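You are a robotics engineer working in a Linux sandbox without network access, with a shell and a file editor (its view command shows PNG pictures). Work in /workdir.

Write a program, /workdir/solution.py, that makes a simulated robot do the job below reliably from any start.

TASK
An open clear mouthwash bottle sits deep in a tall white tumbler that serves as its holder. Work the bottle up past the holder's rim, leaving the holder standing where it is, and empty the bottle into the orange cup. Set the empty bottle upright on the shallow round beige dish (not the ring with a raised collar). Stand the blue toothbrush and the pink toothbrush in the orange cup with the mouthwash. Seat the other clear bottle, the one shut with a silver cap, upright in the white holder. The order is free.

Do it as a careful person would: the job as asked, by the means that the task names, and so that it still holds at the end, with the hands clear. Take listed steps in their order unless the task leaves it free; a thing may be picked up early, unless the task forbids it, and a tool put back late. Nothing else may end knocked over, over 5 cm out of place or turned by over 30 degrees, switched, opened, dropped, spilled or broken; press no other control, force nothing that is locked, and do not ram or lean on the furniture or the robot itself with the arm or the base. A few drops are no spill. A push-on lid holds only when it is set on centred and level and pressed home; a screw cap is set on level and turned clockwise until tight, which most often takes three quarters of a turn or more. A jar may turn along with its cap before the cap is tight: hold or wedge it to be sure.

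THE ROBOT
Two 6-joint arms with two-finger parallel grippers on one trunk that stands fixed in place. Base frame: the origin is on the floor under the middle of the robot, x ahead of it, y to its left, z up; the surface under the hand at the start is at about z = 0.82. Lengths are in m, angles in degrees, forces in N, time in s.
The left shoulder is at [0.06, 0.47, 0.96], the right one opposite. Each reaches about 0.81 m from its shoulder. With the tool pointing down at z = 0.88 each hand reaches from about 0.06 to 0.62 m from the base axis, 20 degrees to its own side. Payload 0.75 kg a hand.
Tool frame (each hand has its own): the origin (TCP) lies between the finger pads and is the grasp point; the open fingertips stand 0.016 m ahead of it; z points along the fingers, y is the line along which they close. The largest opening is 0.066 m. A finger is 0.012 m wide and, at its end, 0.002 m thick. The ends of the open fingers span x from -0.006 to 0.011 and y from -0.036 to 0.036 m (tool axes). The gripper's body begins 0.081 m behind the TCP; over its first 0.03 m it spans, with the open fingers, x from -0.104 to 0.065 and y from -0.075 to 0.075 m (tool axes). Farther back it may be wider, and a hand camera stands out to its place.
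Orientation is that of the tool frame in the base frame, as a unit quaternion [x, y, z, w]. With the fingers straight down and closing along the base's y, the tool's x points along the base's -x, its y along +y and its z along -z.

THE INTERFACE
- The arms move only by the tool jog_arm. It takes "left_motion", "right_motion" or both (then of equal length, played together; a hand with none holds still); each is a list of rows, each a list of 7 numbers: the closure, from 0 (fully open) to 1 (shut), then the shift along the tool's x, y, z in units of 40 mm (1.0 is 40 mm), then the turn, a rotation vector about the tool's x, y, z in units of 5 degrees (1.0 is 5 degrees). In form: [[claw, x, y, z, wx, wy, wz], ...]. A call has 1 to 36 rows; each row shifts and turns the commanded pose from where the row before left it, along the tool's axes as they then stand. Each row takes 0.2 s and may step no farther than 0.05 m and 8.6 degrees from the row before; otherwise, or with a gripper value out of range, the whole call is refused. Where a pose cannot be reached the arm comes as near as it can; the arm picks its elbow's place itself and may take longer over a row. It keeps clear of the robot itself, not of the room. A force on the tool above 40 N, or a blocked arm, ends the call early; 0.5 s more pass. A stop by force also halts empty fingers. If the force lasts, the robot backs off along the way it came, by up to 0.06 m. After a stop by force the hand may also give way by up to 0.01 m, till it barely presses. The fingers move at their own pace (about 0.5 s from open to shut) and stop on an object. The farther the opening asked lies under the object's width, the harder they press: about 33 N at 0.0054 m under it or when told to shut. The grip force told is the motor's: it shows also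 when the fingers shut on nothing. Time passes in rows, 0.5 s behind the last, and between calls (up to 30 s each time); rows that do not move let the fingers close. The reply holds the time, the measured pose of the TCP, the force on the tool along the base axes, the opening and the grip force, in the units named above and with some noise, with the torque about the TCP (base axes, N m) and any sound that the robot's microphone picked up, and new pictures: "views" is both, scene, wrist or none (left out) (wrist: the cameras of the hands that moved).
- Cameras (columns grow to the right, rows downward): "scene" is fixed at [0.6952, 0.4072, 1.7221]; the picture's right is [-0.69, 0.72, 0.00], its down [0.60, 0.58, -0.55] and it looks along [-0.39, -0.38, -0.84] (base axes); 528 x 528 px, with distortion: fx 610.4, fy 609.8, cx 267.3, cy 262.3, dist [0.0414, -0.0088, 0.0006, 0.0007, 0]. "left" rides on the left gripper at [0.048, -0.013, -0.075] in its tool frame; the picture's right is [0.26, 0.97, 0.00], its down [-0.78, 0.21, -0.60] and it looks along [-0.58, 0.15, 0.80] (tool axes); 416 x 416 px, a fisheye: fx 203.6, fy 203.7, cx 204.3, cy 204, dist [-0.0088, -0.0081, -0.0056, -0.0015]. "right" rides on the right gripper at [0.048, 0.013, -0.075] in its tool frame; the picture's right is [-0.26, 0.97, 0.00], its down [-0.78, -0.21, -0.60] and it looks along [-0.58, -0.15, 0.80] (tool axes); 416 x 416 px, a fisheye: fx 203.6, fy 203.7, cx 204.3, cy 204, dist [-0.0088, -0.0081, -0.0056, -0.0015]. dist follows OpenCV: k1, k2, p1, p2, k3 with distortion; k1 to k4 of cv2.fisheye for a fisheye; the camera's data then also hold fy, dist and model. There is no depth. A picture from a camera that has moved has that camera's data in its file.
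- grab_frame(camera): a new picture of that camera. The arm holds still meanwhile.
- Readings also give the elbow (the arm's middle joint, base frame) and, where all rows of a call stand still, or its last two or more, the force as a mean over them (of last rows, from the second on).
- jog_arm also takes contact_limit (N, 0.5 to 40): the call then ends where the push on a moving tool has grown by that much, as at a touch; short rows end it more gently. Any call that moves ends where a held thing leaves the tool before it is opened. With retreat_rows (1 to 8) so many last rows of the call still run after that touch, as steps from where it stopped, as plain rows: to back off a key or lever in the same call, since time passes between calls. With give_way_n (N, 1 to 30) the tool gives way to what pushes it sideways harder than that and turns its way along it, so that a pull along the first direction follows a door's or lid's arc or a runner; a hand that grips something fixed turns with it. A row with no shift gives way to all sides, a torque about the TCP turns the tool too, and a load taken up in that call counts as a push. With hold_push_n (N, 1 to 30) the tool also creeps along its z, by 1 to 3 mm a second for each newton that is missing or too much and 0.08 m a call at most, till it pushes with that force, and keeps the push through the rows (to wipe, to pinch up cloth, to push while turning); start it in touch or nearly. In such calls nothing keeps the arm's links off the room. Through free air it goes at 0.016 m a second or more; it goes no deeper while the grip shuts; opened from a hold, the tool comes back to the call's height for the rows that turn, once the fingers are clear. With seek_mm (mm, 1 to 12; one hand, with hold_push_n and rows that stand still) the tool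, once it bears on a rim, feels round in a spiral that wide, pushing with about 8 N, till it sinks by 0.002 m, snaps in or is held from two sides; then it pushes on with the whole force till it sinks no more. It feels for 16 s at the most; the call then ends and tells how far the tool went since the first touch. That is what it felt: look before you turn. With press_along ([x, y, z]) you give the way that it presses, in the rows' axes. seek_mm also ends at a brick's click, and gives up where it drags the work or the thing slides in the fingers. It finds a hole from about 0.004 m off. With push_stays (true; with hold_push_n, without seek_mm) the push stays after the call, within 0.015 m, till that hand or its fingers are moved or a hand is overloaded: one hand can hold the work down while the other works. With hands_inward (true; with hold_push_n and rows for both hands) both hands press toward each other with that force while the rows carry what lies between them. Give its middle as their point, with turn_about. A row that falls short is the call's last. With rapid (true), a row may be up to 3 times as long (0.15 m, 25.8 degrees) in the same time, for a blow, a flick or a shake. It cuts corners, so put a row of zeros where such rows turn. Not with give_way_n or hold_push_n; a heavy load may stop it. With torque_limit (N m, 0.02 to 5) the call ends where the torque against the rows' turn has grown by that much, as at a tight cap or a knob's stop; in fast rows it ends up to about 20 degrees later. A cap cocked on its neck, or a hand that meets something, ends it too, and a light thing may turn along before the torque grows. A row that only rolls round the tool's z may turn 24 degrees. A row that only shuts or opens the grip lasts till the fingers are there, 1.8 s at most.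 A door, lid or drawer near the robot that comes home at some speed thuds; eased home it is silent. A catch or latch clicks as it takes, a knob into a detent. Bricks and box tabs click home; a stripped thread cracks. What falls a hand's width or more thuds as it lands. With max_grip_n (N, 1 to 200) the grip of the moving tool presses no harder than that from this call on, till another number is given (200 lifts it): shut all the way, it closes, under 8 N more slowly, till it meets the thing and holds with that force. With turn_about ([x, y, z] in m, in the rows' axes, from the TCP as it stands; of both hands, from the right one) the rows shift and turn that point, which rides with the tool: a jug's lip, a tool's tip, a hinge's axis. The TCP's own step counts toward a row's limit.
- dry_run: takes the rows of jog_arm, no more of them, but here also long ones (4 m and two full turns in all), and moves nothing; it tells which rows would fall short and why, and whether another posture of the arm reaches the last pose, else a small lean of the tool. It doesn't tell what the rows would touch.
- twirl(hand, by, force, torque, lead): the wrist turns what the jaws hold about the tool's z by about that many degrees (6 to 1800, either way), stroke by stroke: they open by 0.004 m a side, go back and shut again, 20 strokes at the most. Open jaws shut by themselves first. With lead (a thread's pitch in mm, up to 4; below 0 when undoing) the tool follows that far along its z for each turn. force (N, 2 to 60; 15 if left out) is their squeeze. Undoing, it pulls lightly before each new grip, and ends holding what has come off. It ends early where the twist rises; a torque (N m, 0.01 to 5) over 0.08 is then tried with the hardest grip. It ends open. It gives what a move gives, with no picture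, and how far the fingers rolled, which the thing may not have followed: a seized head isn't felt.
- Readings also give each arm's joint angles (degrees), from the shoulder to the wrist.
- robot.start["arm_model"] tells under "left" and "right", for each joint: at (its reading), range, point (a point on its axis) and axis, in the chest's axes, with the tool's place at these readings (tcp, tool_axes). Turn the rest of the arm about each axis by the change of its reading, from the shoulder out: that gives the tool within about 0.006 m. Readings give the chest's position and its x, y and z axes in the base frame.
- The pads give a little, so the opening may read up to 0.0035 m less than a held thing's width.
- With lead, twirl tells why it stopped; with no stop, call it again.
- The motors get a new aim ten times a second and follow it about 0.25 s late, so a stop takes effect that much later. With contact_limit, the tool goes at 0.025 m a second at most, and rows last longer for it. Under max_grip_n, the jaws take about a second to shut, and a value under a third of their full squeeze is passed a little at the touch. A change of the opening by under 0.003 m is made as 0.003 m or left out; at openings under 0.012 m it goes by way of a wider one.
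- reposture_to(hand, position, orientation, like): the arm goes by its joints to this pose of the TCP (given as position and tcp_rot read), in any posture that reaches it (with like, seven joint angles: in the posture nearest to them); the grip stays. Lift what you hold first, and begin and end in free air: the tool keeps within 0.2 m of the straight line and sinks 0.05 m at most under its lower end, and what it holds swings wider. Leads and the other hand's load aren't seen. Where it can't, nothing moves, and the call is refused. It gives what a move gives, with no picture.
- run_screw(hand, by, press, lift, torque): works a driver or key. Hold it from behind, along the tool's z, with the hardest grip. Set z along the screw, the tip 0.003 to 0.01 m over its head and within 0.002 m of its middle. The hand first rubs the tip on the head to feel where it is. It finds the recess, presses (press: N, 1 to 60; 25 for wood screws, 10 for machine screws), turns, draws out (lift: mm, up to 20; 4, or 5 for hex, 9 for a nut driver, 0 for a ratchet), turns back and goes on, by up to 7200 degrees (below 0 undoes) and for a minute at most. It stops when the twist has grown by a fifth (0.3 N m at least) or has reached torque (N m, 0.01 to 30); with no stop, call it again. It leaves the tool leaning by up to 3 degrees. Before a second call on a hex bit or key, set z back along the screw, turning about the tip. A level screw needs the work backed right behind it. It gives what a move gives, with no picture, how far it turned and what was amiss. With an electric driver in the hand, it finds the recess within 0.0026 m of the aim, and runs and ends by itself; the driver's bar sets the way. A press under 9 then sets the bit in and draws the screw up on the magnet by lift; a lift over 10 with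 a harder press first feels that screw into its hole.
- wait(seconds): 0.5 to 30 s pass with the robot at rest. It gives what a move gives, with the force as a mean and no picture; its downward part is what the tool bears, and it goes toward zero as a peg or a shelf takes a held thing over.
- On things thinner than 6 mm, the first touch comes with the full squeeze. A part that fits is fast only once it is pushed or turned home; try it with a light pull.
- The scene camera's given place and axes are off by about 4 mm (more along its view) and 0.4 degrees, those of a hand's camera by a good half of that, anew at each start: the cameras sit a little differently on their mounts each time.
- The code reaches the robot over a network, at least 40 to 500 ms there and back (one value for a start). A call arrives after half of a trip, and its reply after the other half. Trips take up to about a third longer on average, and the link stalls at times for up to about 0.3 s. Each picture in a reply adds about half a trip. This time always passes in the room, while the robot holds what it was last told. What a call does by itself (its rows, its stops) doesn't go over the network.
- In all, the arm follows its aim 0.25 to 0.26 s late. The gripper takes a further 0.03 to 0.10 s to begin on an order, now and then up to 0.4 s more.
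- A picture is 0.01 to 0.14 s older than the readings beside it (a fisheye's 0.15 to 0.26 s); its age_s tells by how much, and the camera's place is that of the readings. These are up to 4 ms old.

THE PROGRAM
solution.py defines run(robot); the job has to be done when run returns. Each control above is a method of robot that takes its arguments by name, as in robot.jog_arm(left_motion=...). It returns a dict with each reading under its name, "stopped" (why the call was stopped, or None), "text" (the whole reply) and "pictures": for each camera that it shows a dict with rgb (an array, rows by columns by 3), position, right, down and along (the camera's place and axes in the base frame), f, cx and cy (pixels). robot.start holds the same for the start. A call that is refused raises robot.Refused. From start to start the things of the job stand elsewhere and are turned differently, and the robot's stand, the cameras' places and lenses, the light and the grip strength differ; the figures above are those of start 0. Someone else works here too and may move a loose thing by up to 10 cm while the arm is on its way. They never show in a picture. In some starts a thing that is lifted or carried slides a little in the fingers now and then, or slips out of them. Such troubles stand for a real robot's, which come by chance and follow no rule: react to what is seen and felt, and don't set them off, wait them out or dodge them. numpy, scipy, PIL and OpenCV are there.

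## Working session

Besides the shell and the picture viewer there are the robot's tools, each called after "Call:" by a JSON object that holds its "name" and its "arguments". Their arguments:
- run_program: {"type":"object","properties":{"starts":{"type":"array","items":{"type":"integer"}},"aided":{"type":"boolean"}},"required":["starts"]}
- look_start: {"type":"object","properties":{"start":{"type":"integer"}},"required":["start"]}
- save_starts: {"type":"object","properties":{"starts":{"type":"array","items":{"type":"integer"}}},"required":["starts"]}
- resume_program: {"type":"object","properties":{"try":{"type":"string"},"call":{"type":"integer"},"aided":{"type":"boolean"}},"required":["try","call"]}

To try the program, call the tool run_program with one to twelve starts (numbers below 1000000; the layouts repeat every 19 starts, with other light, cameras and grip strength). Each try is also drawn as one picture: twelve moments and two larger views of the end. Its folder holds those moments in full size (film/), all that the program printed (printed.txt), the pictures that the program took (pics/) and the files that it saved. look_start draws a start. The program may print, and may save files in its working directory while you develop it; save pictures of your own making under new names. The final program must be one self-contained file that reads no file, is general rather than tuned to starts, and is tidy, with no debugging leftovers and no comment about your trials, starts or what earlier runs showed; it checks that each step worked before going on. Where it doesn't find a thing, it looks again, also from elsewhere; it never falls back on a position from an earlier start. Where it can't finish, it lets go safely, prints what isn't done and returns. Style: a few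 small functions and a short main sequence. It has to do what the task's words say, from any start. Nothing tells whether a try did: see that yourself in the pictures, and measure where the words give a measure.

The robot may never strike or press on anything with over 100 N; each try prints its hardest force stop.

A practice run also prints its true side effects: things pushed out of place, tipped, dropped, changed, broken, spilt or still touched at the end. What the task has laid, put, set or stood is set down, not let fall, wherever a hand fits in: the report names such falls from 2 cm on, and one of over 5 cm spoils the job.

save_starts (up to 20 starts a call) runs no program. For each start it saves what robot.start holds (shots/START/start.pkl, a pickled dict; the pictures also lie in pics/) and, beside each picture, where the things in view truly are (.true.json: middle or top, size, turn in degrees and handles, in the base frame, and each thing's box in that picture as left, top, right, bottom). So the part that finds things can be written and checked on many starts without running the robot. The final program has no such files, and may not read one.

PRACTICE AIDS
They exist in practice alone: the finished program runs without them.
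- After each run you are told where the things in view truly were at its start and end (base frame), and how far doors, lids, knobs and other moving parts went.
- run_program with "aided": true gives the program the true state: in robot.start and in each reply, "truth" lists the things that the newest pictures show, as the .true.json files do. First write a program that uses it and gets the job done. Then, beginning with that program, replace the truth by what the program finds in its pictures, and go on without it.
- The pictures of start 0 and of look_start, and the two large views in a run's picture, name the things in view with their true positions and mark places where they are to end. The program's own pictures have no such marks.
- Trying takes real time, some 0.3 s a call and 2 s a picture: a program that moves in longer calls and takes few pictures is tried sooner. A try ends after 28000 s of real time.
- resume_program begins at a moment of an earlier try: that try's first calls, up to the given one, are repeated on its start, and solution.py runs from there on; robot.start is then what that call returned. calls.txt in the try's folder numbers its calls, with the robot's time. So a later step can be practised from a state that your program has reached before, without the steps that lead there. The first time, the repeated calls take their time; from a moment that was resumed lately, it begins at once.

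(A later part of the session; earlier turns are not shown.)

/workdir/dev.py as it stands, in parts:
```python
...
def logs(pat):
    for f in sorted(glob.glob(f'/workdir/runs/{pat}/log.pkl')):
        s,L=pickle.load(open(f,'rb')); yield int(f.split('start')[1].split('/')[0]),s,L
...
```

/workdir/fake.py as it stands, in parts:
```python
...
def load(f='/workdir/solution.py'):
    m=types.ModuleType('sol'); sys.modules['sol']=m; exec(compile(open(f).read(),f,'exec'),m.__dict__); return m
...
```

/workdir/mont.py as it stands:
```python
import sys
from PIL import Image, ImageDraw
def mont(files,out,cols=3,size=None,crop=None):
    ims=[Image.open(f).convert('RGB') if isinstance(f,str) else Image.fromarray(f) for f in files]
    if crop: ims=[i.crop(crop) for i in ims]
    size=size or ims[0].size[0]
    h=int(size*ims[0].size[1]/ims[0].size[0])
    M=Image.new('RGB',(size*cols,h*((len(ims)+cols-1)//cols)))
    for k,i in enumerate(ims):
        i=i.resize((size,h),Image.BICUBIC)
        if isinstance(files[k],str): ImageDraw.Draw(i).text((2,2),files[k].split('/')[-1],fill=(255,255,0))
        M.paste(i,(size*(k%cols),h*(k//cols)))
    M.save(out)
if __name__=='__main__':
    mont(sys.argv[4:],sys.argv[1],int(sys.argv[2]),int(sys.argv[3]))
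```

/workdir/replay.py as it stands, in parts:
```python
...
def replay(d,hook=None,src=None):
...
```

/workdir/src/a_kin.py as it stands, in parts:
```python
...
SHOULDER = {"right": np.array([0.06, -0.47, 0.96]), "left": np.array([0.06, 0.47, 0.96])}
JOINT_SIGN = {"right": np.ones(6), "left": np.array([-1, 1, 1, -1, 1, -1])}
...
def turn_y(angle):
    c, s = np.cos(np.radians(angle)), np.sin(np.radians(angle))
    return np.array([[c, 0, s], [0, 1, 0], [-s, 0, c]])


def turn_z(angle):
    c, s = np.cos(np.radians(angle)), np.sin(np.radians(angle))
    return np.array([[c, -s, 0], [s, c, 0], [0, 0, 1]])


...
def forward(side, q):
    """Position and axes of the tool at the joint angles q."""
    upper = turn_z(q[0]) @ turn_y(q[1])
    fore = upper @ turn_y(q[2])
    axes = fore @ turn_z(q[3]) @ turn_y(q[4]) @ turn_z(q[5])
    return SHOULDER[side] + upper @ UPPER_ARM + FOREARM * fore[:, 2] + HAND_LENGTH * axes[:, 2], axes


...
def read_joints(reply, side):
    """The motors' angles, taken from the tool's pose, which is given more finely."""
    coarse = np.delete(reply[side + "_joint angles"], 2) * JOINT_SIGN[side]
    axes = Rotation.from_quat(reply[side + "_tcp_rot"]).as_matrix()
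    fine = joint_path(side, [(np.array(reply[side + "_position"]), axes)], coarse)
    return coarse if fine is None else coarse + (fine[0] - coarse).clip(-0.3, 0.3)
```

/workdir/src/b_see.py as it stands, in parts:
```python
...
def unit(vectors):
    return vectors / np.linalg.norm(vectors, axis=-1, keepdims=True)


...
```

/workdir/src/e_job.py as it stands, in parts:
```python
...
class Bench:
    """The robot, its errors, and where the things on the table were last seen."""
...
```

```bash
cd /workdir && cat dev.py replay.py pv.py tl.py smoke.py fake.py ana1.py build.sh; ls runs runs/008_start0 | head -60
```

```text
import glob, pickle, types, numpy as np, cv2
def lib():
    m=types.ModuleType('m'); exec(compile(''.join(open(f).read() for f in sorted(glob.glob('/workdir/src/[a-y]_*.py'))),'lib','exec'),m.__dict__); return m
np.set_printoptions(precision=2,suppress=True,linewidth=200)
def drawS(m,view,sights,z=2):
    im=cv2.resize(view.picture['rgb'],None,fx=z,fy=z,interpolation=cv2.INTER_CUBIC); pose=view.pose()
    for s in sights:
        for u in view.project(m.outline(s.name,pose[0]-s.foot)[0]+s.foot): cv2.circle(im,tuple(np.round((u+.5)*z-.5).astype(int)),1,(255,0,0),-1)
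        for u in s.edges.pixels: cv2.circle(im,tuple(np.round((u+.5)*z-.5).astype(int)),1,(0,170,0),-1)
    return im
def logs(pat):
    for f in sorted(glob.glob(f'/workdir/runs/{pat}/log.pkl')):
        s,L=pickle.load(open(f,'rb')); yield int(f.split('start')[1].split('/')[0]),s,L
def views(m,L,err): return [m.View(r,c,err) for n,k,r in L if isinstance(r,dict) for c in r['pictures']]
def zero(m): return {k:np.zeros(len(v)) for k,v in m.ERROR_SIZE.items()}
def feet(n):
    from truth import things
    T=things(n%19); return {k:np.r_[T[v][0]['centre'][:2],.82] for k,v in dict(cup='bleed cup',holder='toothbrush tumbler',dish='soil pipe dust cap',capped='face toner bottle').items()}
def crop(v,p,half=.07,size=150):
    u=v.project(p); r=half/np.linalg.norm(p-v.pose()[0])*v.picture['f']; M=np.array([[2*r/size,0,u[0]-r],[0,2*r/size,u[1]-r]])
    return cv2.warpAffine(v.picture['rgb'],M,(size,size),flags=cv2.WARP_INVERSE_MAP|cv2.INTER_CUBIC)
"""Re-run a try's own solution.py on its logged replies."""
import sys,pickle,glob,os,numpy as np,fake
class End(BaseException): pass
class Replay:
    Refused=fake.Refused
    def __init__(s,d): s.start,s.L=pickle.load(open(d+'/log.pkl','rb')); s.i=0
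    def __getattr__(s,name):
        def call(**k):
            if s.i>=len(s.L) or s.L[s.i][0]!=name: raise End()
            r=s.L[s.i][2]; s.i+=1
            if isinstance(r,str): raise fake.Refused(r)
            return r
        return call
def replay(d,hook=None,src=None):
    m=fake.load(src or d+'/solution.py'); R=Replay(d); m.W[0]=type('w',(),{'log':property(lambda _:[0]*R.i)})(); rec=[]
    m.print=lambda *a:None
    note=m.Arm.note
    def n(self,r):
        note(self,r)
        if hasattr(self,'aim'): rec.append(dict(i=R.i,side=self.side,aim=self.aim.copy(),lead=self.lead.copy(),trim=self.trim.copy(),q=self.joints.copy(),w=self.width,c=self.closure,call=R.L[R.i-1][0]))
    m.Arm.note=n
    if hook: hook(m,R)
    try: m._run(R)
    except (End,fake.Refused,m.Trouble): pass
    return m,R,rec
"""pv.py run out cols size item... ; item = 133r / 133s / 133l, optional :x0,y0,x1,y1"""
import sys,pickle,glob,numpy as np
from mont import mont
from PIL import Image, ImageDraw
s,L=pickle.load(open(glob.glob(f'/workdir/runs/{sys.argv[1]}*/log.pkl')[0],'rb')); ims=[]; size=int(sys.argv[4]); box={}
for it in sys.argv[5:]:
    k,*b=it.split(':'); c={'r':'right','l':'left','s':'scene'}[k[-1]]
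    if b: box[c]=tuple(map(int,b[0].split(',')))
    im=Image.fromarray(L[int(k[:-1])-1][2]['pictures'][c]['rgb'])
    if c in box: im=im.crop(box[c])
    im=im.resize((size,size),Image.BICUBIC); ImageDraw.Draw(im).text((5,5),k,fill=(255,255,0)); ims.append(np.array(im))
mont(ims,sys.argv[2],int(sys.argv[3]),size)
"""truth log: tl.py run name-substring [from to]"""
import sys,pickle,glob,numpy as np
s,L=pickle.load(open(glob.glob(f'/workdir/runs/{sys.argv[1]}*/log.pkl')[0],'rb')); last={}
a,b=(int(sys.argv[3]),int(sys.argv[4])) if len(sys.argv)>3 else (0,9999)
for i,(n,k,r) in enumerate(L,1):
    if not isinstance(r,dict) or not a<=i<=b: continue
    for t in r.get('truth',[]):
        if any(w in t['name'] for w in sys.argv[2].split(',')) and 'centre' in t and 'size' in t:
            d={k:v for k,v in t.items() if k not in('name','size','box','boxes','yaw','foot_top_z','pixels')}; key=t['name']+str(t.get('colour',''))
            if str(d) not in last.setdefault(key,[])[-2:]: print(i,t['name'],*d.values()); last[key].append(str(d))
import fake, sys, os, numpy as np, dev
m=fake.load(); os.chdir('/tmp')
for n in map(int,sys.argv[1:]):
    T=dev.feet(n); f=fake.Fake(m,n)
    m.calibrate=lambda *a:None; m.search=lambda v,name,*a:T.get(name); m.measure=lambda v,name,foot,*a:m.Sighting(v,name,foot,.9,None)
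    m.find_brush=lambda v,c:(T['holder']+[-.06+.1*(c=='pink'),.25,.005],np.array([0,1.,0]))
    m.print=lambda *a:print(*a) if 'Trace' in str(a) or 'File' in str(a) else None
    m.run(f); print(n,'calls',f.n,'t',round(f.t),end='; ')
"""Kinematic stand-in for smoke tests: perfect arms, stale pictures."""
import sys, json, copy, numpy as np, types, os
from scipy.spatial.transform import Rotation as Rot
from truth import start
class Refused(Exception): pass
class Fake:
    Refused=Refused
    def __init__(s,m,n):
        s.m=m; s.start=start(n); s.start['truth']=[t for c in ('scene','left','right') for t in json.load(open(f'/workdir/shots/{n}/pics/000_{c}.true.json'))['things']]
        s.q={a:m.read_joints(s.start,a) for a in('left','right')}; s.w={a:.066 for a in s.q}; s.n=0; s.t=0
    def reply(s,cams=()):
        r=dict(s.start); r['stopped']=None; r['pictures']={c:s.start['pictures'][c] for c in cams}; s.n+=1; r['t']=s.t
        for a,q in s.q.items():
            p,R=s.m.forward(a,q); r[a+'_position']=list(p); r[a+'_tcp_rot']=list(Rot.from_matrix(R).as_quat()); r[a+'_joint angles']=list(np.insert(q*s.m.JOINT_SIGN[a],2,0)); r[a+'_width']=s.w[a]
        return r
    def grab_frame(s,camera): return {k:v for k,v in s.reply([camera]).items() if k in('pictures','stopped','truth')}
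    def wait(s,seconds): s.t+=seconds; return s.reply()
    def reposture_to(s,hand,position,orientation,like): s.q[hand]=np.delete(like,2)*s.m.JOINT_SIGN[hand]; s.t+=2; return s.reply()
    def jog_arm(s,left_motion=None,right_motion=None,views='none',**k):
        for a,rows in(('left',left_motion),('right',right_motion)):
            if rows is None: continue
            assert 1<=len(rows)<=36; json.dumps(rows); p,R=s.m.forward(a,s.q[a])
            for c,*v in rows:
                v=np.array(v); assert 0<=c<=1 and np.linalg.norm(v[:3])<=1.25 and np.linalg.norm(v[3:])<=8.6/5
                p=p+R@v[:3]*.04; R=R@Rot.from_rotvec(np.radians(v[3:]*5)).as_matrix(); s.q[a]=s.m.joint_path(a,[(p,R)],s.q[a])[0]; s.w[a]=max(.066*(1-c),getattr(s,'held',.024)); s.t+=.2
        return s.reply([a for a,r in(('left',left_motion),('right',right_motion)) if r and views=='wrist'])
def load(f='/workdir/solution.py'):
    m=types.ModuleType('sol'); sys.modules['sol']=m; exec(compile(open(f).read(),f,'exec'),m.__dict__); return m
if __name__=='__main__':
    m=load(); os.chdir('/tmp')
    for n in sys.argv[1:]: f=Fake(m,int(n)); m.run(f); print('calls',f.n)
from vis0 import *; import pickle,sys; from core import *
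def frames(side,q):
    a=np.radians(q); A0=rz(a[0]); A=A0@ry(a[1]); B=A@ry(a[2]); C=B@rz(a[3]); D=C@ry(a[4]); R=D@rz(a[5])
    s=SH[side]; e=s+A@[.06,0,.3]; w=e+B[:,2]*.3
    return np.array([A0[:,2],A[:,1],B[:,1],B[:,2],C[:,1],D[:,2]]),np.array([s,s,e,w,w,w]),w+R[:,2]*.2,R
def grav(side,q):
    ax,pt,p,R=frames(side,q); s,e,w=pt[1],pt[2],pt[3]
    M=[(1,.793,s+.69*(e-s)),(2,.322,e+.35*(w-e)),(3,.415,e+.84*(w-e)),(4,.115,w+R[:,2]*.045),(5,.85,w+R@[-.012,0,.115])]
    return np.array([sum(np.cross(c-pt[j],[0,0,-9.81*m])@ax[j] for k,m,c in M if k>=j) for j in range(6)])
def load(run,st):
    s,L=pickle.load(open(f'runs/{run}/log.pkl','rb')); objs=objects(st); D=[]
    for side,qs,r in L:
        pic=r['pictures'].get(side)
        if pic is None: continue
        F=fit(pic,objs,search=8)
        if F is None or len(F['O'])<2 or np.median(abs(F['res']))>.3: continue
        p,R=pose(r,side); q=ik(side,p,R,Q(r,side))
        D.append(dict(side=side,q=q,dq=qs[-1]-qs[-2],F=F,pic=pic,p=p,R=R,tau=grav(side,q),cp=R.T@(pic['position']-p),cR=R.T@camR(pic)))
    return D
if __name__=='__main__':
  D=[d for d in load('003_start9',9) if d['side']=='right']
  print([d['cp']*1000 for d in D[:4]]); print(np.array([d['tau'] for d in D]))
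  def res(x,use):
    out=[]
    for d in D:
        p,R=fk(d['side'],d['q']+x[:6]+use*x[12:18]*d['tau'])
        pos=p+R@(d['cp']+x[6:9]/1000); Rc=R@Rot.from_rotvec(np.radians(x[9:12])).as_matrix()@d['cR']
        out.append(np.r_[(d['F']['pos']-pos)*1000,np.degrees(Rot.from_matrix(d['F']['R']@Rc.T).as_rotvec())])
    return np.array(out)
  for use in (0,1):
    r=least_squares(lambda x:np.r_[(res(x,use)/[1,1,1,.2,.2,.2]).ravel(),x[:6]/3,x[6:9]/2,x[9:12]/.2,x[12:]/1],np.zeros(18),loss='soft_l1'); print(r.x); print(res(r.x,use).round(1))
#!/bin/bash
# build.sh [probe files]: dev build with logging
cd /workdir; cat src/[a-y]_*.py "$@" src/z_dev.py > solution.py; python -m py_compile solution.py && wc -l solution.py
runs:
002_start0
003_start9
006_start1
007_start107
007_start128
007_start149
007_start23
007_start44
007_start65
007_start86
008_start0

runs/008_start0:
calls.txt
film
film.png
log.pkl
pics
printed.txt
solution.py
```

```bash
cd /workdir && cat runs/008_start0/printed.txt; head -c 1500 runs/008_start0/calls.txt; ls runs/008_start0/film
```

```text
32 r holder [1.8 1.  0.5] s1.00
38 r holder [-0.  -0.4  0.7] s0.93
45 grip 1 0.0216 32.7 [-1.5 -0.4  1.8]
57 r dish [1.4 2.6 1.4] s0.75
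63 r dish [-0.3 -0.3 -1.4] s0.78
68 grip 0 0.066 0.1 [ 0.7 -0.5  4.9]
78 r capped [ 1.5 -0.8 -2.4] s0.89
84 r capped [ 0.9  0.4 -1.8] s0.70
88 grip 1 0.0271 33.3 [0.7 0.2 0.7]
97 r holder [-0.1  0.7  0.2] s0.69
103 r holder [ 0.  -0.2  0.3] s0.69
108 grip 0 0.0656 0.1 [-0.5  0.9 -1.6]
114 l cup [-0.7 -0.1 -0.2] s1.00
127 grip 1 0.0458 32.9 [-0.3  0.1 -2.7]
159 grip 0 0.066 0.1 [ 2.1  1.3 -0.4]
177 grip 1 0.0081 32.7 [ 0.9 -0.9  3.3]
186 l cup [-1.6 -0.9  0.4] s0.28
193 grip 0.65 0.0231 0.1 [ 0.8 -0.2  8. ]
211 grip 1 0.0081 32.6 [ 2.4 -1.3  3.6]
^^^^^^^^^^^^^^^^^^
  File "solution.py", line 803, in stand_brush
    arm.travel(q)
    ~~~~~~~~~~^^^
  File "solution.py", line 443, in travel
    self.note(self.robot.reposture_to(
              ~~~~~~~~~~~~~~~~~~~~~~~^
        hand=self.side, position=position.tolist(), orientation=Rotation.from_matrix(axes).as_quat().tolist(),
        ^^^^^^^^^^^^^^^^^^^^^^^^^^^^^^^^^^^^^^^^^^^^^^^^^^^^^^^^^^^^^^^^^^^^^^^^^^^^^^^^^^^^^^^^^^^^^^^^^^^^^^
        like=np.insert(asked * JOINT_SIGN[self.side], 2, 0).tolist()))
        ^^^^^^^^^^^^^^^^^^^^^^^^^^^^^^^^^^^^^^^^^^^^^^^^^^^^^^^^^^^^^
  File "solution.py", line 842, in call
    r = getattr(self._r, name)(**k)
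           ~~~~~~~~~~~~^^
Refused: it found no way there; nothing moved

1 2.2 s reposture_to
2 4.3 s reposture_to
3 4.7 s grab_frame
4 6.7 s reposture_to
5 7.7 s jog_arm
6 9.5 s reposture_to
7 10.5 s jog_arm
8 12.7 s reposture_to
9 13.7 s jog_arm
10 15.9 s reposture_to
11 16.9 s jog_arm
12 19.5 s reposture_to
13 21.0 s reposture_to
14 22.0 s jog_arm
15 23.6 s reposture_to
16 24.6 s jog_arm
17 26.2 s reposture_to
18 27.2 s jog_arm
19 29.7 s reposture_to
20 30.7 s jog_arm
21 32.7 s reposture_to
22 33.7 s jog_arm
23 36.0 s reposture_to
24 37.0 s jog_arm
25 39.4 s reposture_to
26 60.7 s reposture_to
27 61.7 s jog_arm
28 62.9 s jog_arm
29 64.2 s jog_arm
30 65.5 s jog_arm
31 66.7 s jog_arm
32 67.7 s jog_arm
33 69.6 s jog_arm
34 70.8 s jog_arm
35 72.0 s jog_arm
36 73.2 s jog_arm
37 74.4 s jog_arm
38 75.4 s jog_arm
39 77.6 s jog_arm
40 78.8 s jog_arm
41 80.0 s jog_arm
42 81.3 s jog_arm
43 82.5 s jog_arm
44 83.7 s jog_arm
45 85.7 s jog_arm
46 86.7 s jog_arm
47 88.8 s jog_arm
48 89.8 s jog_arm
49 92.8 s jog_arm
50 93.9 s jog_arm
51 97.3 s jog_arm
52 98.4 s jog_arm
53 99.6 s jog_arm
54 100.8 s jog_arm
55 102.0 s jog_arm
56 103.2 s jog_arm
57 104.3 s jog_arm
58 107.1 s jog_arm
59 108.3 s jog_arm
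60 109.5 s jog_arm
61 110.8 s jog_arm
62 112.0 s jog_arm
63 113.0 s jog_arm
64 114.6 s jog_arm
65 115.8 s jog_arm
66 117.7 s jog_arm
67 118.7 s jog_arm
68 120.5 s jog_arm
69 122.5 s jog_arm
70 123.5 s jog_arm
71 125.5 s jog_arm
72 126.5 s jog_arm
73 128.7 s reposture_to
74 129.7 s jog_arm
75 131.0 s jog_arm
76 132.2 s jog_arm
77 133.5 s jog_arm
78 134.5 s jog_arm
79 00_0s.png
01_21s.png
02_61s.png
03_89s.png
04_113s.png
05_145s.png
06_181s.png
07_226s.png
08_241s.png
09_265s.png
10_329s.png
11_377s.png
```

View /workdir/runs/008_start0/film.png

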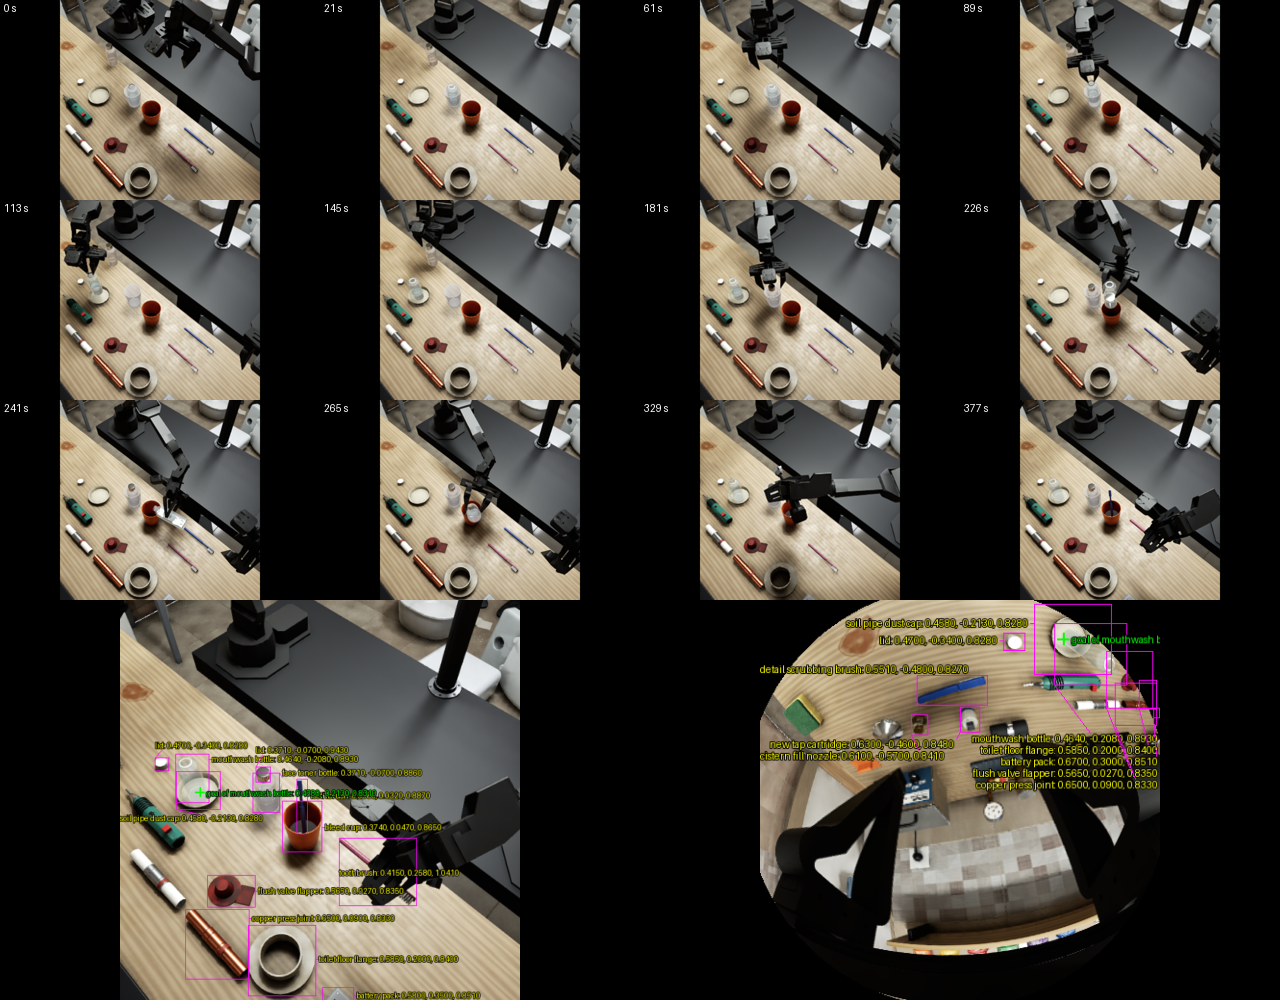

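View /workdir/start0/pics/000_scene.png

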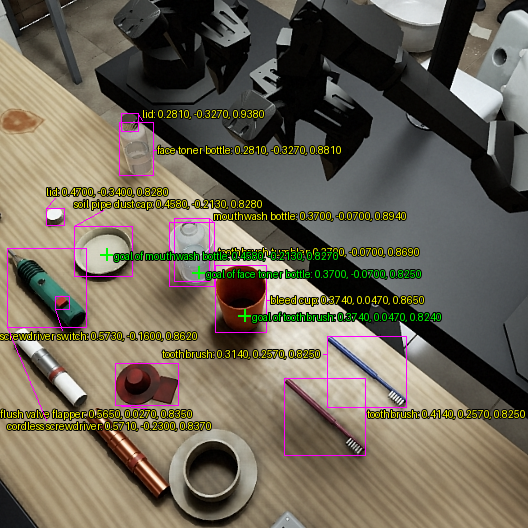

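```bash
cd /workdir && python - <<'E'
import pickle
s,L=pickle.load(open('runs/008_start0/log.pkl','rb'))
print([f"{i}{''.join(c[0] for c in r['pictures'])}" for i,(n,k,r) in enumerate(L,1) if isinstance(r,dict) and r['pictures'] and i>26])
E
```

```text
['32r', '38r', '44r', '46r', '48r', '50r', '57r', '63r', '67r', '70r', '72r', '78r', '84r', '87r', '89r', '91r', '93r', '97r', '103r', '107r', '110r', '112r', '114l', '116r', '120r', '126r', '128r', '133sr', '134l', '135sr', '136l', '137sr', '138l', '139sr', '140l', '141sr', '142l', '143sr', '144l', '145sr', '146l', '148sr', '149l', '151sr', '152l', '158r', '161r', '165l', '171l', '176l', '179l', '186l', '190l', '192sl', '194sl', '197l', '199l', '203l', '210l', '213l']
```

```bash
cd /workdir && python pv.py 008 v/a.png 4 330 38r:60,30,360,330 48r 63r 70r 72r 110r 116r 120r 128r 139r 151r 161r
```

```text
(no output)
```

View /workdir/v/a.png

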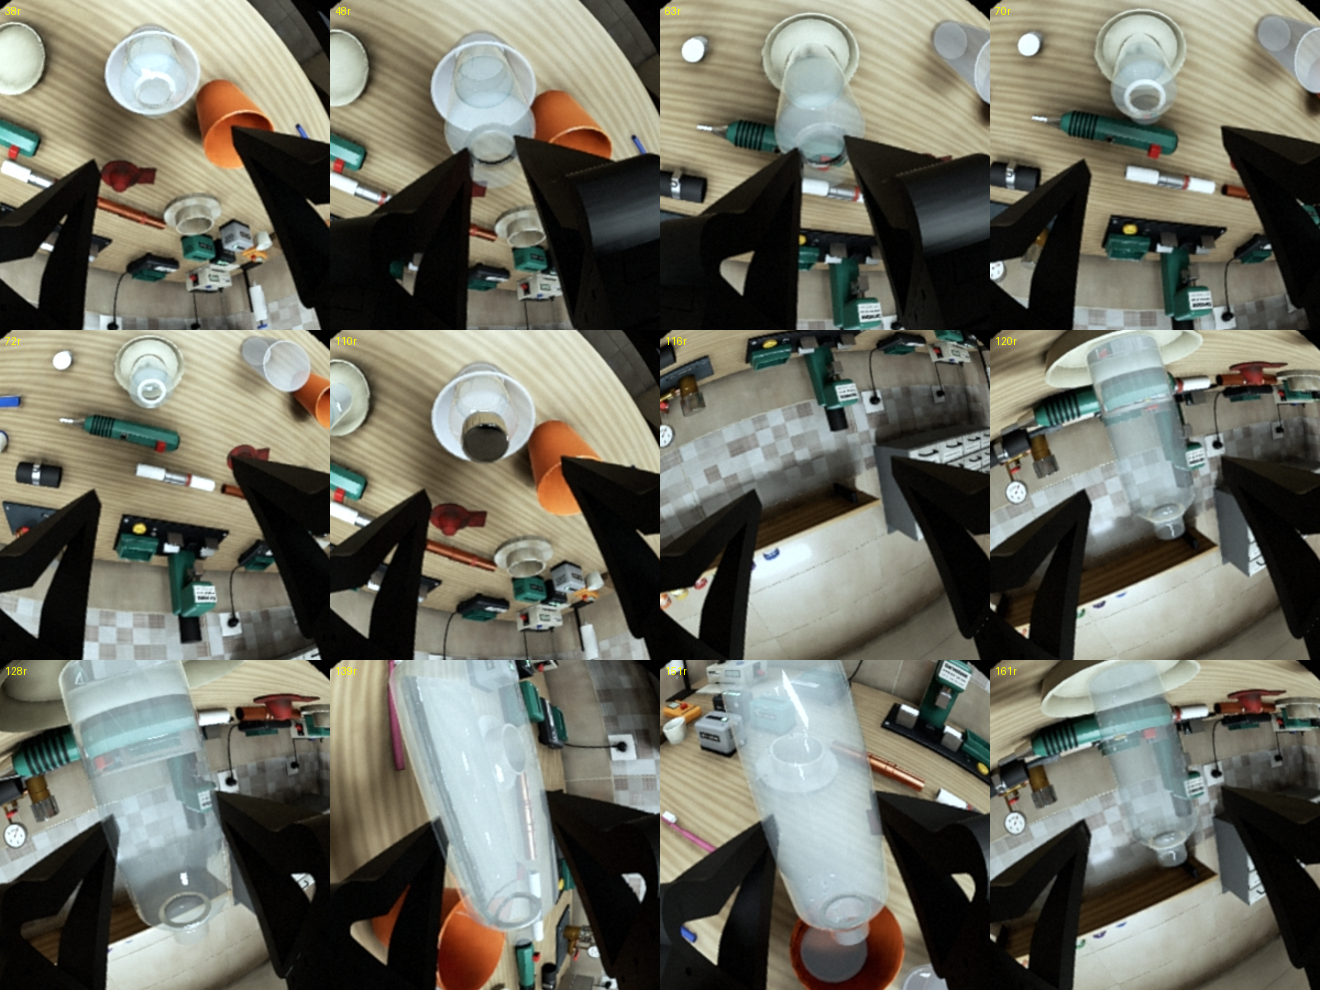

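```bash
cd /workdir && python tl.py 008 mouthwash 60 170; cat > t6.py <<'E'
import numpy as np, dev, replay, cv2
from mont import mont
B=[]
def hook(m,R):
    init=m.Bench.__init__
    def i(s,r): init(s,r); B.append(s)
    m.Bench.__init__=i
m,R,rec=replay.replay('runs/008_start0',hook)
import pickle; pickle.dump((B[0].errors,B[0].feet,rec),open('v/r008.pkl','wb'))
print(B[0].errors,B[0].feet)
E
python t6.py
```

```text
60 mouthwash bottle [0.459, -0.211, 0.927] 2
61 mouthwash bottle [0.458, -0.211, 0.927] 2
62 mouthwash bottle [0.459, -0.211, 0.929] 2
64 mouthwash bottle [0.462, -0.209, 0.912] 1
65 mouthwash bottle [0.461, -0.211, 0.909] 1
66 mouthwash bottle [0.462, -0.211, 0.898] 1
67 mouthwash bottle [0.462, -0.211, 0.897] 1
68 mouthwash bottle [0.462, -0.212, 0.893] 0
127 mouthwash bottle [0.461, -0.21, 0.893] 0
129 mouthwash bottle [0.458, -0.211, 1.045] 1
130 mouthwash bottle [0.379, 0.048, 1.03] 0
131 mouthwash bottle [0.379, 0.051, 1.031] 0
132 mouthwash bottle [0.379, 0.053, 1.03] 0
133 mouthwash bottle [0.344, 0.123, 0.94] 58
134 mouthwash bottle [0.345, 0.124, 0.94] 58
135 mouthwash bottle [0.348, 0.129, 0.941] 69
136 mouthwash bottle [0.348, 0.13, 0.941] 69
137 mouthwash bottle [0.355, 0.134, 0.941] 80
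138 mouthwash bottle [0.355, 0.134, 0.942] 80
139 mouthwash bottle [0.363, 0.136, 0.944] 91
141 mouthwash bottle [0.374, 0.131, 0.948] 103
142 mouthwash bottle [0.374, 0.13, 0.949] 104
143 mouthwash bottle [0.389, 0.119, 0.965] 119
144 mouthwash bottle [0.389, 0.118, 0.965] 119
145 mouthwash bottle [0.408, 0.094, 0.981] 137
146 mouthwash bottle [0.408, 0.094, 0.982] 137
148 mouthwash bottle [0.408, 0.094, 0.982] 138
149 mouthwash bottle [0.408, 0.093, 0.983] 138
152 mouthwash bottle [0.408, 0.093, 0.984] 138
153 mouthwash bottle [0.356, 0.131, 0.94] 80
154 mouthwash bottle [0.373, 0.063, 1.018] 4
155 mouthwash bottle [0.462, -0.207, 0.92] 1
156 mouthwash bottle [0.462, -0.209, 0.916] 1
157 mouthwash bottle [0.463, -0.209, 0.894] 0
158 mouthwash bottle [0.463, -0.208, 0.894] 0
159 mouthwash bottle [0.464, -0.208, 0.893] 0
{'scene': array([-0.,  0., -0.,  0.,  0., -0.]), 'right': array([ 0.  , -0.  , -0.  , -0.  , -0.  ,  0.  ,  1.18,  0.01,  0.09, -3.07,  0.23,  3.38]), 'left': array([ 0.  , -0.  , -0.  ,  0.  , -0.  , -0.  , -0.9 ,  0.4 , -0.9 ,  2.75,  1.89,  2.18])} {'cup': array([0.37, 0.05, 0.82]), 'holder': array([ 0.37, -0.07,  0.82]), 'dish': array([ 0.46, -0.21,  0.82]), 'capped': array([ 0.37, -0.07,  0.83]), 'bottle': array([ 0.46, -0.21,  0.83])}
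```

```bash
cd /workdir && python pv.py 008 v/a.png 3 400 141r:130,160,310,340 143r 151r 142l:120,60,280,220 146l 152l
```

```text
(no output)
```

View /workdir/v/a.png

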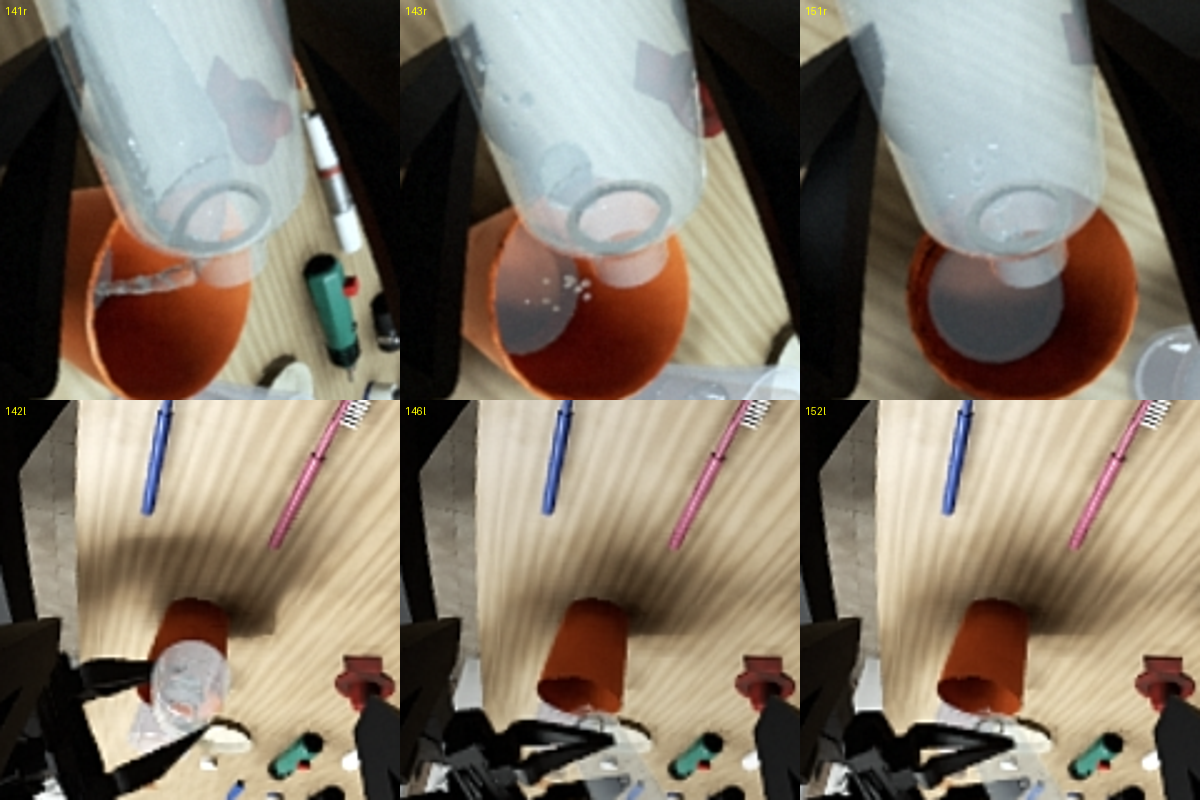

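```bash
cd /workdir && cat > t7.py <<'E'
import numpy as np, dev, pickle
m=dev.lib()
err,feet,rec=pickle.load(open('v/r008.pkl','rb'))
def torque(side,q):
    up=m.turn_z(q[0])@m.turn_y(q[1]); fo=up@m.turn_y(q[2]); p,R=m.forward(side,q); s=m.SHOULDER[side]; e=s+up@m.UPPER_ARM; w=e+.3*fo[:,2]
    C=fo@m.turn_z(q[3]); ax=[m.UP,up[:,1],fo[:,1],fo[:,2],C[:,1],R[:,2]]; pt=[s,s,e,w,w,w]
    M=[(1,.793,s+.69*(e-s)),(2,.322,e+.35*(w-e)),(3,.415,e+.84*(w-e)),(4,.115,w+R[:,2]*.045),(5,.85,w+R@[-.012,0,.115])]
    g=np.array([sum(np.cross(c-pt[j],[0,0,-9.81*k])@ax[j] for i,k,c in M if i>=j) for j in range(6)])
    l=np.array([np.cross(p-pt[j],[0,0,-9.81])@ax[j] for j in range(6)])
    return g,l
rows=[];last={}
for r in rec:
    s=r['side']; 
    if s in last and r['i']>26:
        g,l=torque(s,r['q']); mass=.15*(45<=r['i']<67 or 128<r['i']<141)+.03*(141<=r['i']<157)+.1*(88<r['i']<106)
        rows.append((r['i'],s,r['q']-(r['aim']+r['lead']+r['trim']),r['q']-last[s],g,l*mass,r['call']))
    last[s]=r['q']
for j in range(6):
  for side in('right','left'):
    D=[(r[2][j],np.sign(r[3][j]),r[4][j],r[5][j],r[0]) for r in rows if abs(r[3][j])>.4 and r[1]==side and r[0] not in(153,)]
    y,s,g,l,i=np.array(D).T; A=np.c_[np.ones(len(y)),g,l,-s,-s*abs(g)]; w=np.ones(len(y))
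    for _ in range(10): x=np.linalg.solve((A.T*w)@A+1e-3*np.eye(5),(A.T*w)@y); e=y-A@x; w=1/(1+(e/.1)**2)
    print(j+1,side,len(y),'c,g,l,F,Fg',x.round(3),'mad',np.median(abs(e)).round(3),'g',g.min().round(1),g.max().round(1),[(int(a),float(b.round(1))) for a,b in zip(i,e) if abs(b)>.35])
E
python t7.py
```

```text
1 right 23 c,g,l,F,Fg [0.08 0.   0.   0.01 0.  ] mad 0.084 g 0.0 0.0 [(121, 0.5), (160, -0.6)]
1 left 10 c,g,l,F,Fg [0.07 0.   0.   0.19 0.  ] mad 0.055 g 0.0 0.0 []
2 right 44 c,g,l,F,Fg [0.1  0.17 0.23 0.49 0.07] mad 0.126 g 2.5 10.1 [(33, -1.2), (45, -2.0), (92, -1.4), (118, -0.4), (154, -0.5), (155, -2.2), (162, -0.6)]
2 left 21 c,g,l,F,Fg [0.09 0.16 0.   0.12 0.13] mad 0.16 g 3.7 8.7 [(175, -0.6), (180, 0.4), (181, 2.2), (187, -1.8), (196, -1.3)]
3 right 46 c,g,l,F,Fg [ 0.32  0.01  0.24 -0.18  0.14] mad 0.126 g 2.2 4.7 [(49, -0.4), (60, 0.5), (65, 0.4), (94, 0.4), (96, -0.6), (139, -0.6), (160, -0.4)]
3 left 23 c,g,l,F,Fg [ 0.48 -0.03  1.45  0.61 -0.03] mad 0.119 g 2.9 4.4 [(180, -0.4), (181, -0.6), (185, 0.5), (195, -0.5)]
4 right 24 c,g,l,F,Fg [-0.09  1.21 -1.8  -0.11  0.32] mad 0.171 g -0.0 0.8 [(121, 1.1), (123, -0.4), (129, -0.9), (139, 0.4), (145, -0.4), (157, 0.4), (160, -0.7), (162, 0.8)]
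4 left 21 c,g,l,F,Fg [-0.25  1.16  0.    0.09 -0.2 ] mad 0.12 g 0.0 0.7 [(172, 0.5), (196, -0.4)]
5 right 46 c,g,l,F,Fg [ 0.01  0.28 -1.07  0.13  0.04] mad 0.122 g -0.0 1.0 [(85, 0.4), (96, 0.5), (106, 0.5), (115, 0.5), (117, 0.4), (160, -0.4)]
5 left 25 c,g,l,F,Fg [-0.04 -1.21  0.    0.65 -2.92] mad 0.115 g -0.1 0.3 [(181, 0.5), (189, 0.4), (195, 0.7), (207, -0.5)]
6 right 27 c,g,l,F,Fg [-0.07 -2.47 -0.   -0.06  2.85] mad 0.218 g -0.0 0.1 [(90, 0.6), (96, 0.4), (111, 0.4), (129, 1.1), (135, 0.5), (160, 0.4), (162, -0.8)]
6 left 26 c,g,l,F,Fg [-0.05  0.11  0.    0.07  0.03] mad 0.149 g -0.0 0.0 [(166, -0.4), (204, 0.5), (214, -0.4)]
```

```bash
cd /workdir && cat > t8.py <<'E'
import numpy as np, dev, pickle
from scipy.spatial.transform import Rotation as Rot
m=dev.lib()
def tq(side,q):
    def U(q):
        p,R=m.forward(side,q); return 9.81*(.82*(m.turn_y(q[1])@m.UPPER_ARM)[2]+1.43*p[2]-.91*.2*R[2,2])
    return np.array([U(q)-U(q+s) for s in np.eye(6)])/np.radians(1)
for pat in('006*','007*','008*'):
 for n,s,L in dev.logs(pat):
  last={a:m.read_joints(s,a) for a in('left','right')}; D=[]
  for name,k,r in L:
    if not isinstance(r,dict) or 'left_position' not in r: continue
    if name=='reposture_to':
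        a=k['hand']; asked=np.delete(k['like'],2)*m.JOINT_SIGN[a]; q=m.read_joints(r,a); D.append((a,q-asked,q-last[a],tq(a,q)))
    last={a:m.read_joints(r,a) for a in last}
  out=[]
  for j in(1,2,3,4):
    y,sg,g=np.array([(d[1][j],np.sign(d[2][j]),d[3][j]) for d in D if abs(d[2][j])>1]).T
    A=np.c_[g,-sg]; w=np.ones(len(y))
    for _ in range(10): x=np.linalg.solve((A.T*w)@A+1e-3*np.eye(2),(A.T*w)@y); e=y-A@x; w=1/(1+(e/.15)**2)
    out.append(f'{x.round(2)} {np.median(abs(e)):.2f} g{g.mean():.1f}')
  print(n,len(D),*out,sep=' | ')
E
python t8.py
```

```text
1 | 24 | [0.16 0.97] 0.08 g4.8 | [0.09 0.49] 0.07 g4.4 | [1.12 0.15] 0.16 g-0.1 | [0.22 0.33] 0.10 g0.3
107 | 24 | [0.16 0.98] 0.12 g4.8 | [0.08 0.58] 0.09 g4.4 | [0.54 0.29] 0.08 g-0.1 | [0.24 0.38] 0.10 g0.3
128 | 24 | [0.16 0.89] 0.05 g5.0 | [0.08 0.52] 0.08 g4.4 | [0.71 0.3 ] 0.11 g-0.1 | [0.27 0.32] 0.13 g0.3
149 | 24 | [0.16 1.  ] 0.06 g4.8 | [0.1  0.54] 0.09 g4.4 | [0.71 0.26] 0.12 g-0.1 | [0.12 0.31] 0.07 g0.3
23 | 24 | [0.17 1.02] 0.08 g4.7 | [0.08 0.6 ] 0.12 g4.4 | [0.81 0.3 ] 0.13 g-0.1 | [0.18 0.39] 0.13 g0.3
44 | 24 | [0.15 1.01] 0.07 g5.0 | [0.09 0.53] 0.09 g4.4 | [0.95 0.25] 0.17 g-0.0 | [0.2  0.26] 0.08 g0.3
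65 | 24 | [0.15 0.88] 0.12 g4.5 | [0.09 0.51] 0.11 g4.4 | [0.38 0.19] 0.14 g-0.1 | [0.31 0.36] 0.07 g0.3
86 | 24 | [0.17 0.9 ] 0.13 g3.8 | [0.08 0.48] 0.06 g4.4 | [0.49 0.25] 0.11 g-0.1 | [0.42 0.29] 0.10 g0.3
0 | 24 | [0.17 0.82] 0.12 g4.8 | [0.07 0.54] 0.11 g4.4 | [0.53 0.13] 0.11 g0.1 | [0.66 0.34] 0.11 g0.3
```

```bash
cd /workdir && cat > t9.py <<'E'
import numpy as np, dev, pickle
m=dev.lib()
for n,s,L in dev.logs('008*'):
  last={a:m.read_joints(s,a) for a in('left','right')}; t=0
  for i,(name,k,r) in enumerate(L,1):
    if name=='reposture_to' and i>25:
        a=k['hand']; q1=np.delete(k['like'],2)*m.JOINT_SIGN[a]; q0=last[a]
        P=np.array([m.forward(a,q0+u*(q1-q0))[0] for u in np.linspace(0,1,21)]); d=m.unit(P[-1]-P[0]); off=np.linalg.norm(np.cross(P-P[0],d),axis=1).max()
        print(i,a,q0.round(),q1.round(),'off %.3f sink %.3f'%(off,min(P[0,2],P[-1,2])-P[:,2].min()), r if isinstance(r,str) else r['text'][:0]+str(round(r['t']-t,1)))
    if isinstance(r,dict) and 'left_position' in r: last={a:m.read_joints(r,a) for a in last}; t=r['t']
  print(L[180][2]['text'][:900])
E
python t9.py
```

```text
26 right [  0. -14.  95.   0.  75.  -0.] [51. 20. 59.  3. 86. -4.] off 0.057 sink 0.000 21.3
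73 right [32. 12. 66.  3. 86. -3.] [ 32. -31. 116.   3.  77.  -3.] off 0.021 sink 0.000 2.2
113 left [ -0. -15.  95.  -0.  75.   0.] [  6. -11. 106. -38.  88.  94.] off 0.013 sink 0.000 2.4
115 right [51. 20. 59.  3. 86. -3.] [ 43. -20. 138.  53. -29. -46.] off 0.031 sink 0.000 5.4
163 right [ 44. -19. 138.  55. -28. -47.] [ -1. -15.  94.   3.  75.  -3.] off 0.055 sink 0.000 2.9
164 left [  6. -10. 106. -38.  87.  94.] [-37. -16.  90.  -3.  94.   0.] off 0.012 sink 0.000 2.2
166 left [-37. -15.  91.  -3.  93.   0.] [-24.  -8. 130. -32.  49.  80.] off 0.021 sink 0.000 2.4
181 left [-26. -16. 111. -26.  73.  66.] [ -40.   26.   60.  -44.   79. -107.] off 0.025 sink 0.000 4.1
198 left [ -34.   24.   62.  -45.   83. -104.] [-37. -18.  90.  -3.  94.   0.] off 0.011 sink 0.000 2.5
200 left [-37. -16.  90.  -3.  94.   0.] [-17.   7. 110. -32.  56.  84.] off 0.024 sink 0.000 2.3
215 left [-19.   2.  93. -26.  77.  72.] [-40.  26.  61. -46.  86. -99.] off 0.019 sink 0.000 it found no way there; nothing moved
t: 326.9
left_position: [0.3863, 0.0228, 1.057]
left_tcp_rot: [-0.54, 0.749, -0.196, -0.33]
left_force: [21.4, -15.4, 4.8]
left_torque: [0.29, 0.16, -0.31]
left_width: 0.0081
left_grip_force: 32.9
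left_joint angles: [39.6, 29.0, 0.0, 60.1, 43.9, 79.3, 107.1]
left_elbow: [0.212, 0.3441, 1.193]
right_position: [0.4232, -0.4654, 1.1392]
right_tcp_rot: [-0.018, 0.975, 0.019, 0.221]
right_force: [-1.9, 0.8, -0.3]
right_torque: [0.03, -0.03, 0.02]
right_width: 0.066
right_grip_force: 0.1
right_joint angles: [-0.9, -14.6, 0.0, 94.2, 3.0, 75.0, -3.2]
right_elbow: [0.0421, -0.47, 1.265]
chest position: [-0.0002, -0.0, 0.96]
chest axes: [[1.0, 0.0, 0.0], [0.0, 1.0, 0.0], [0.0, 0.0, 1.0]]
```

```bash
cd /workdir && python - <<'E'
import pickle
s,L=pickle.load(open('runs/008_start0/log.pkl','rb'))
for i in (176,186,190,192,194,197,199,213):
    for t in L[i-1][2]['truth']:
        if t['name'] in('toothbrush','bleed cup') and (i>190 or t['centre'][2]>.83): print(i,{k:v for k,v in t.items() if k not in('box','boxes','pixels')})
E
python pv.py 008 v/a.png 4 330 179l:60,30,360,330 186l 190l 192l 194l 197l 192s:180,200,360,380 194s
```

```text
176 {'name': 'bleed cup', 'centre': [0.374, 0.047, 0.865], 'size': [0.08, 0.078, 0.09], 'yaw': 179.0, 'tilt': 0, 'foot_top_z': [0.82, 0.91]}Traceback (most recent call last):
  File "<stdin>", line 5, in <module>
KeyError: 'centre'
```

View /workdir/v/a.png

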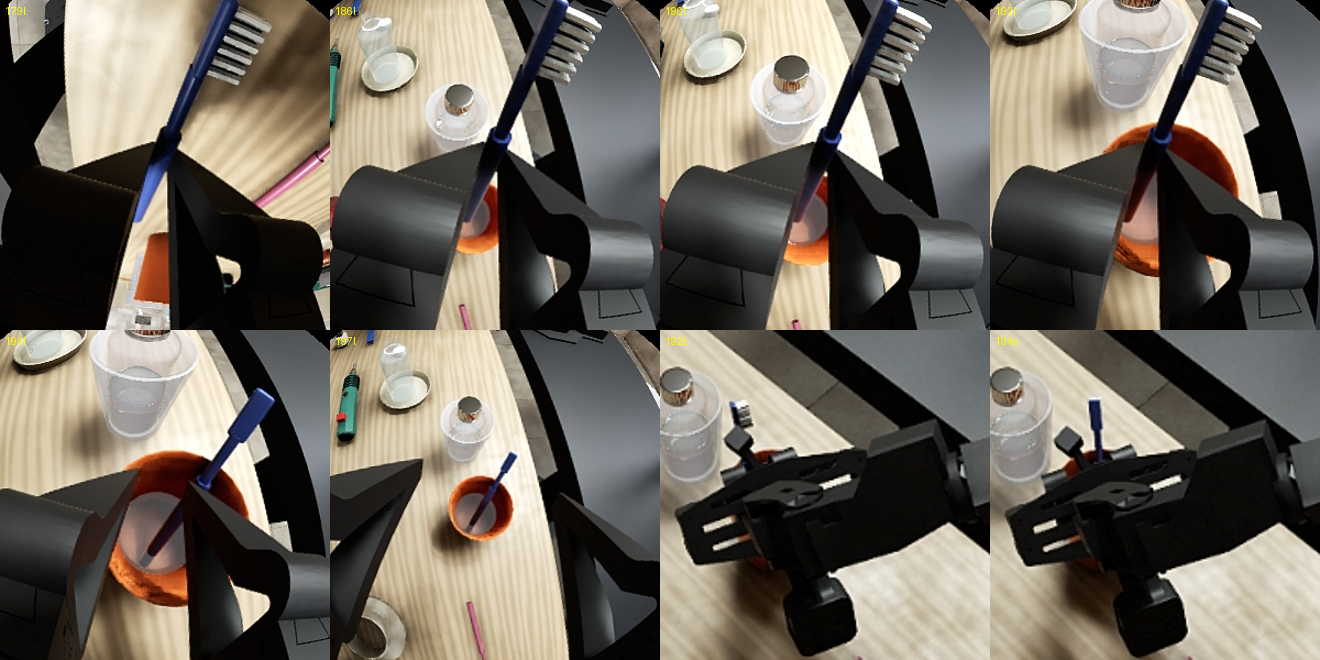

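```bash
cd /workdir && python - <<'E'
import pickle
s,L=pickle.load(open('runs/008_start0/log.pkl','rb'))
for i in (176,186,192,194,197):
    for t in L[i-1][2]['truth']:
        if t['name'] in('toothbrush',) and t.get('centre',[0,0,0])[2]>.83 or i==176 and t['name']=='toothbrush': print(i,{k:v for k,v in t.items() if k not in('box','boxes','pixels')})
E
```

```text
176 {'name': 'toothbrush', 'centre': [0.314, 0.257, 0.825], 'size': [0.01, 0.017, 0.153], 'yaw': 162.0, 'tilt': 90, 'foot_top_z': [0.82, 0.83]}
176 {'name': 'toothbrush', 'centre': [0.414, 0.257, 0.825], 'size': [0.01, 0.017, 0.153], 'yaw': 161.0, 'tilt': 90, 'foot_top_z': [0.82, 0.83]}
186 {'name': 'toothbrush', 'centre': [0.376, 0.017, 1.044], 'size': [0.01, 0.017, 0.153], 'yaw': -114.0, 'tilt': 22, 'foot_top_z': [0.971, 1.117]}
192 {'name': 'toothbrush', 'centre': [0.378, 0.029, 0.916], 'size': [0.01, 0.017, 0.153], 'yaw': -114.0, 'tilt': 21, 'foot_top_z': [0.843, 0.989]}
194 {'name': 'toothbrush', 'centre': [0.358, 0.032, 0.887], 'size': [0.01, 0.017, 0.153], 'yaw': -44.0, 'tilt': 35, 'foot_top_z': [0.82, 0.955]}
197 {'name': 'toothbrush', 'centre': [0.358, 0.032, 0.887], 'size': [0.01, 0.017, 0.153], 'yaw': -44.0, 'tilt': 35, 'foot_top_z': [0.82, 0.955]}
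```

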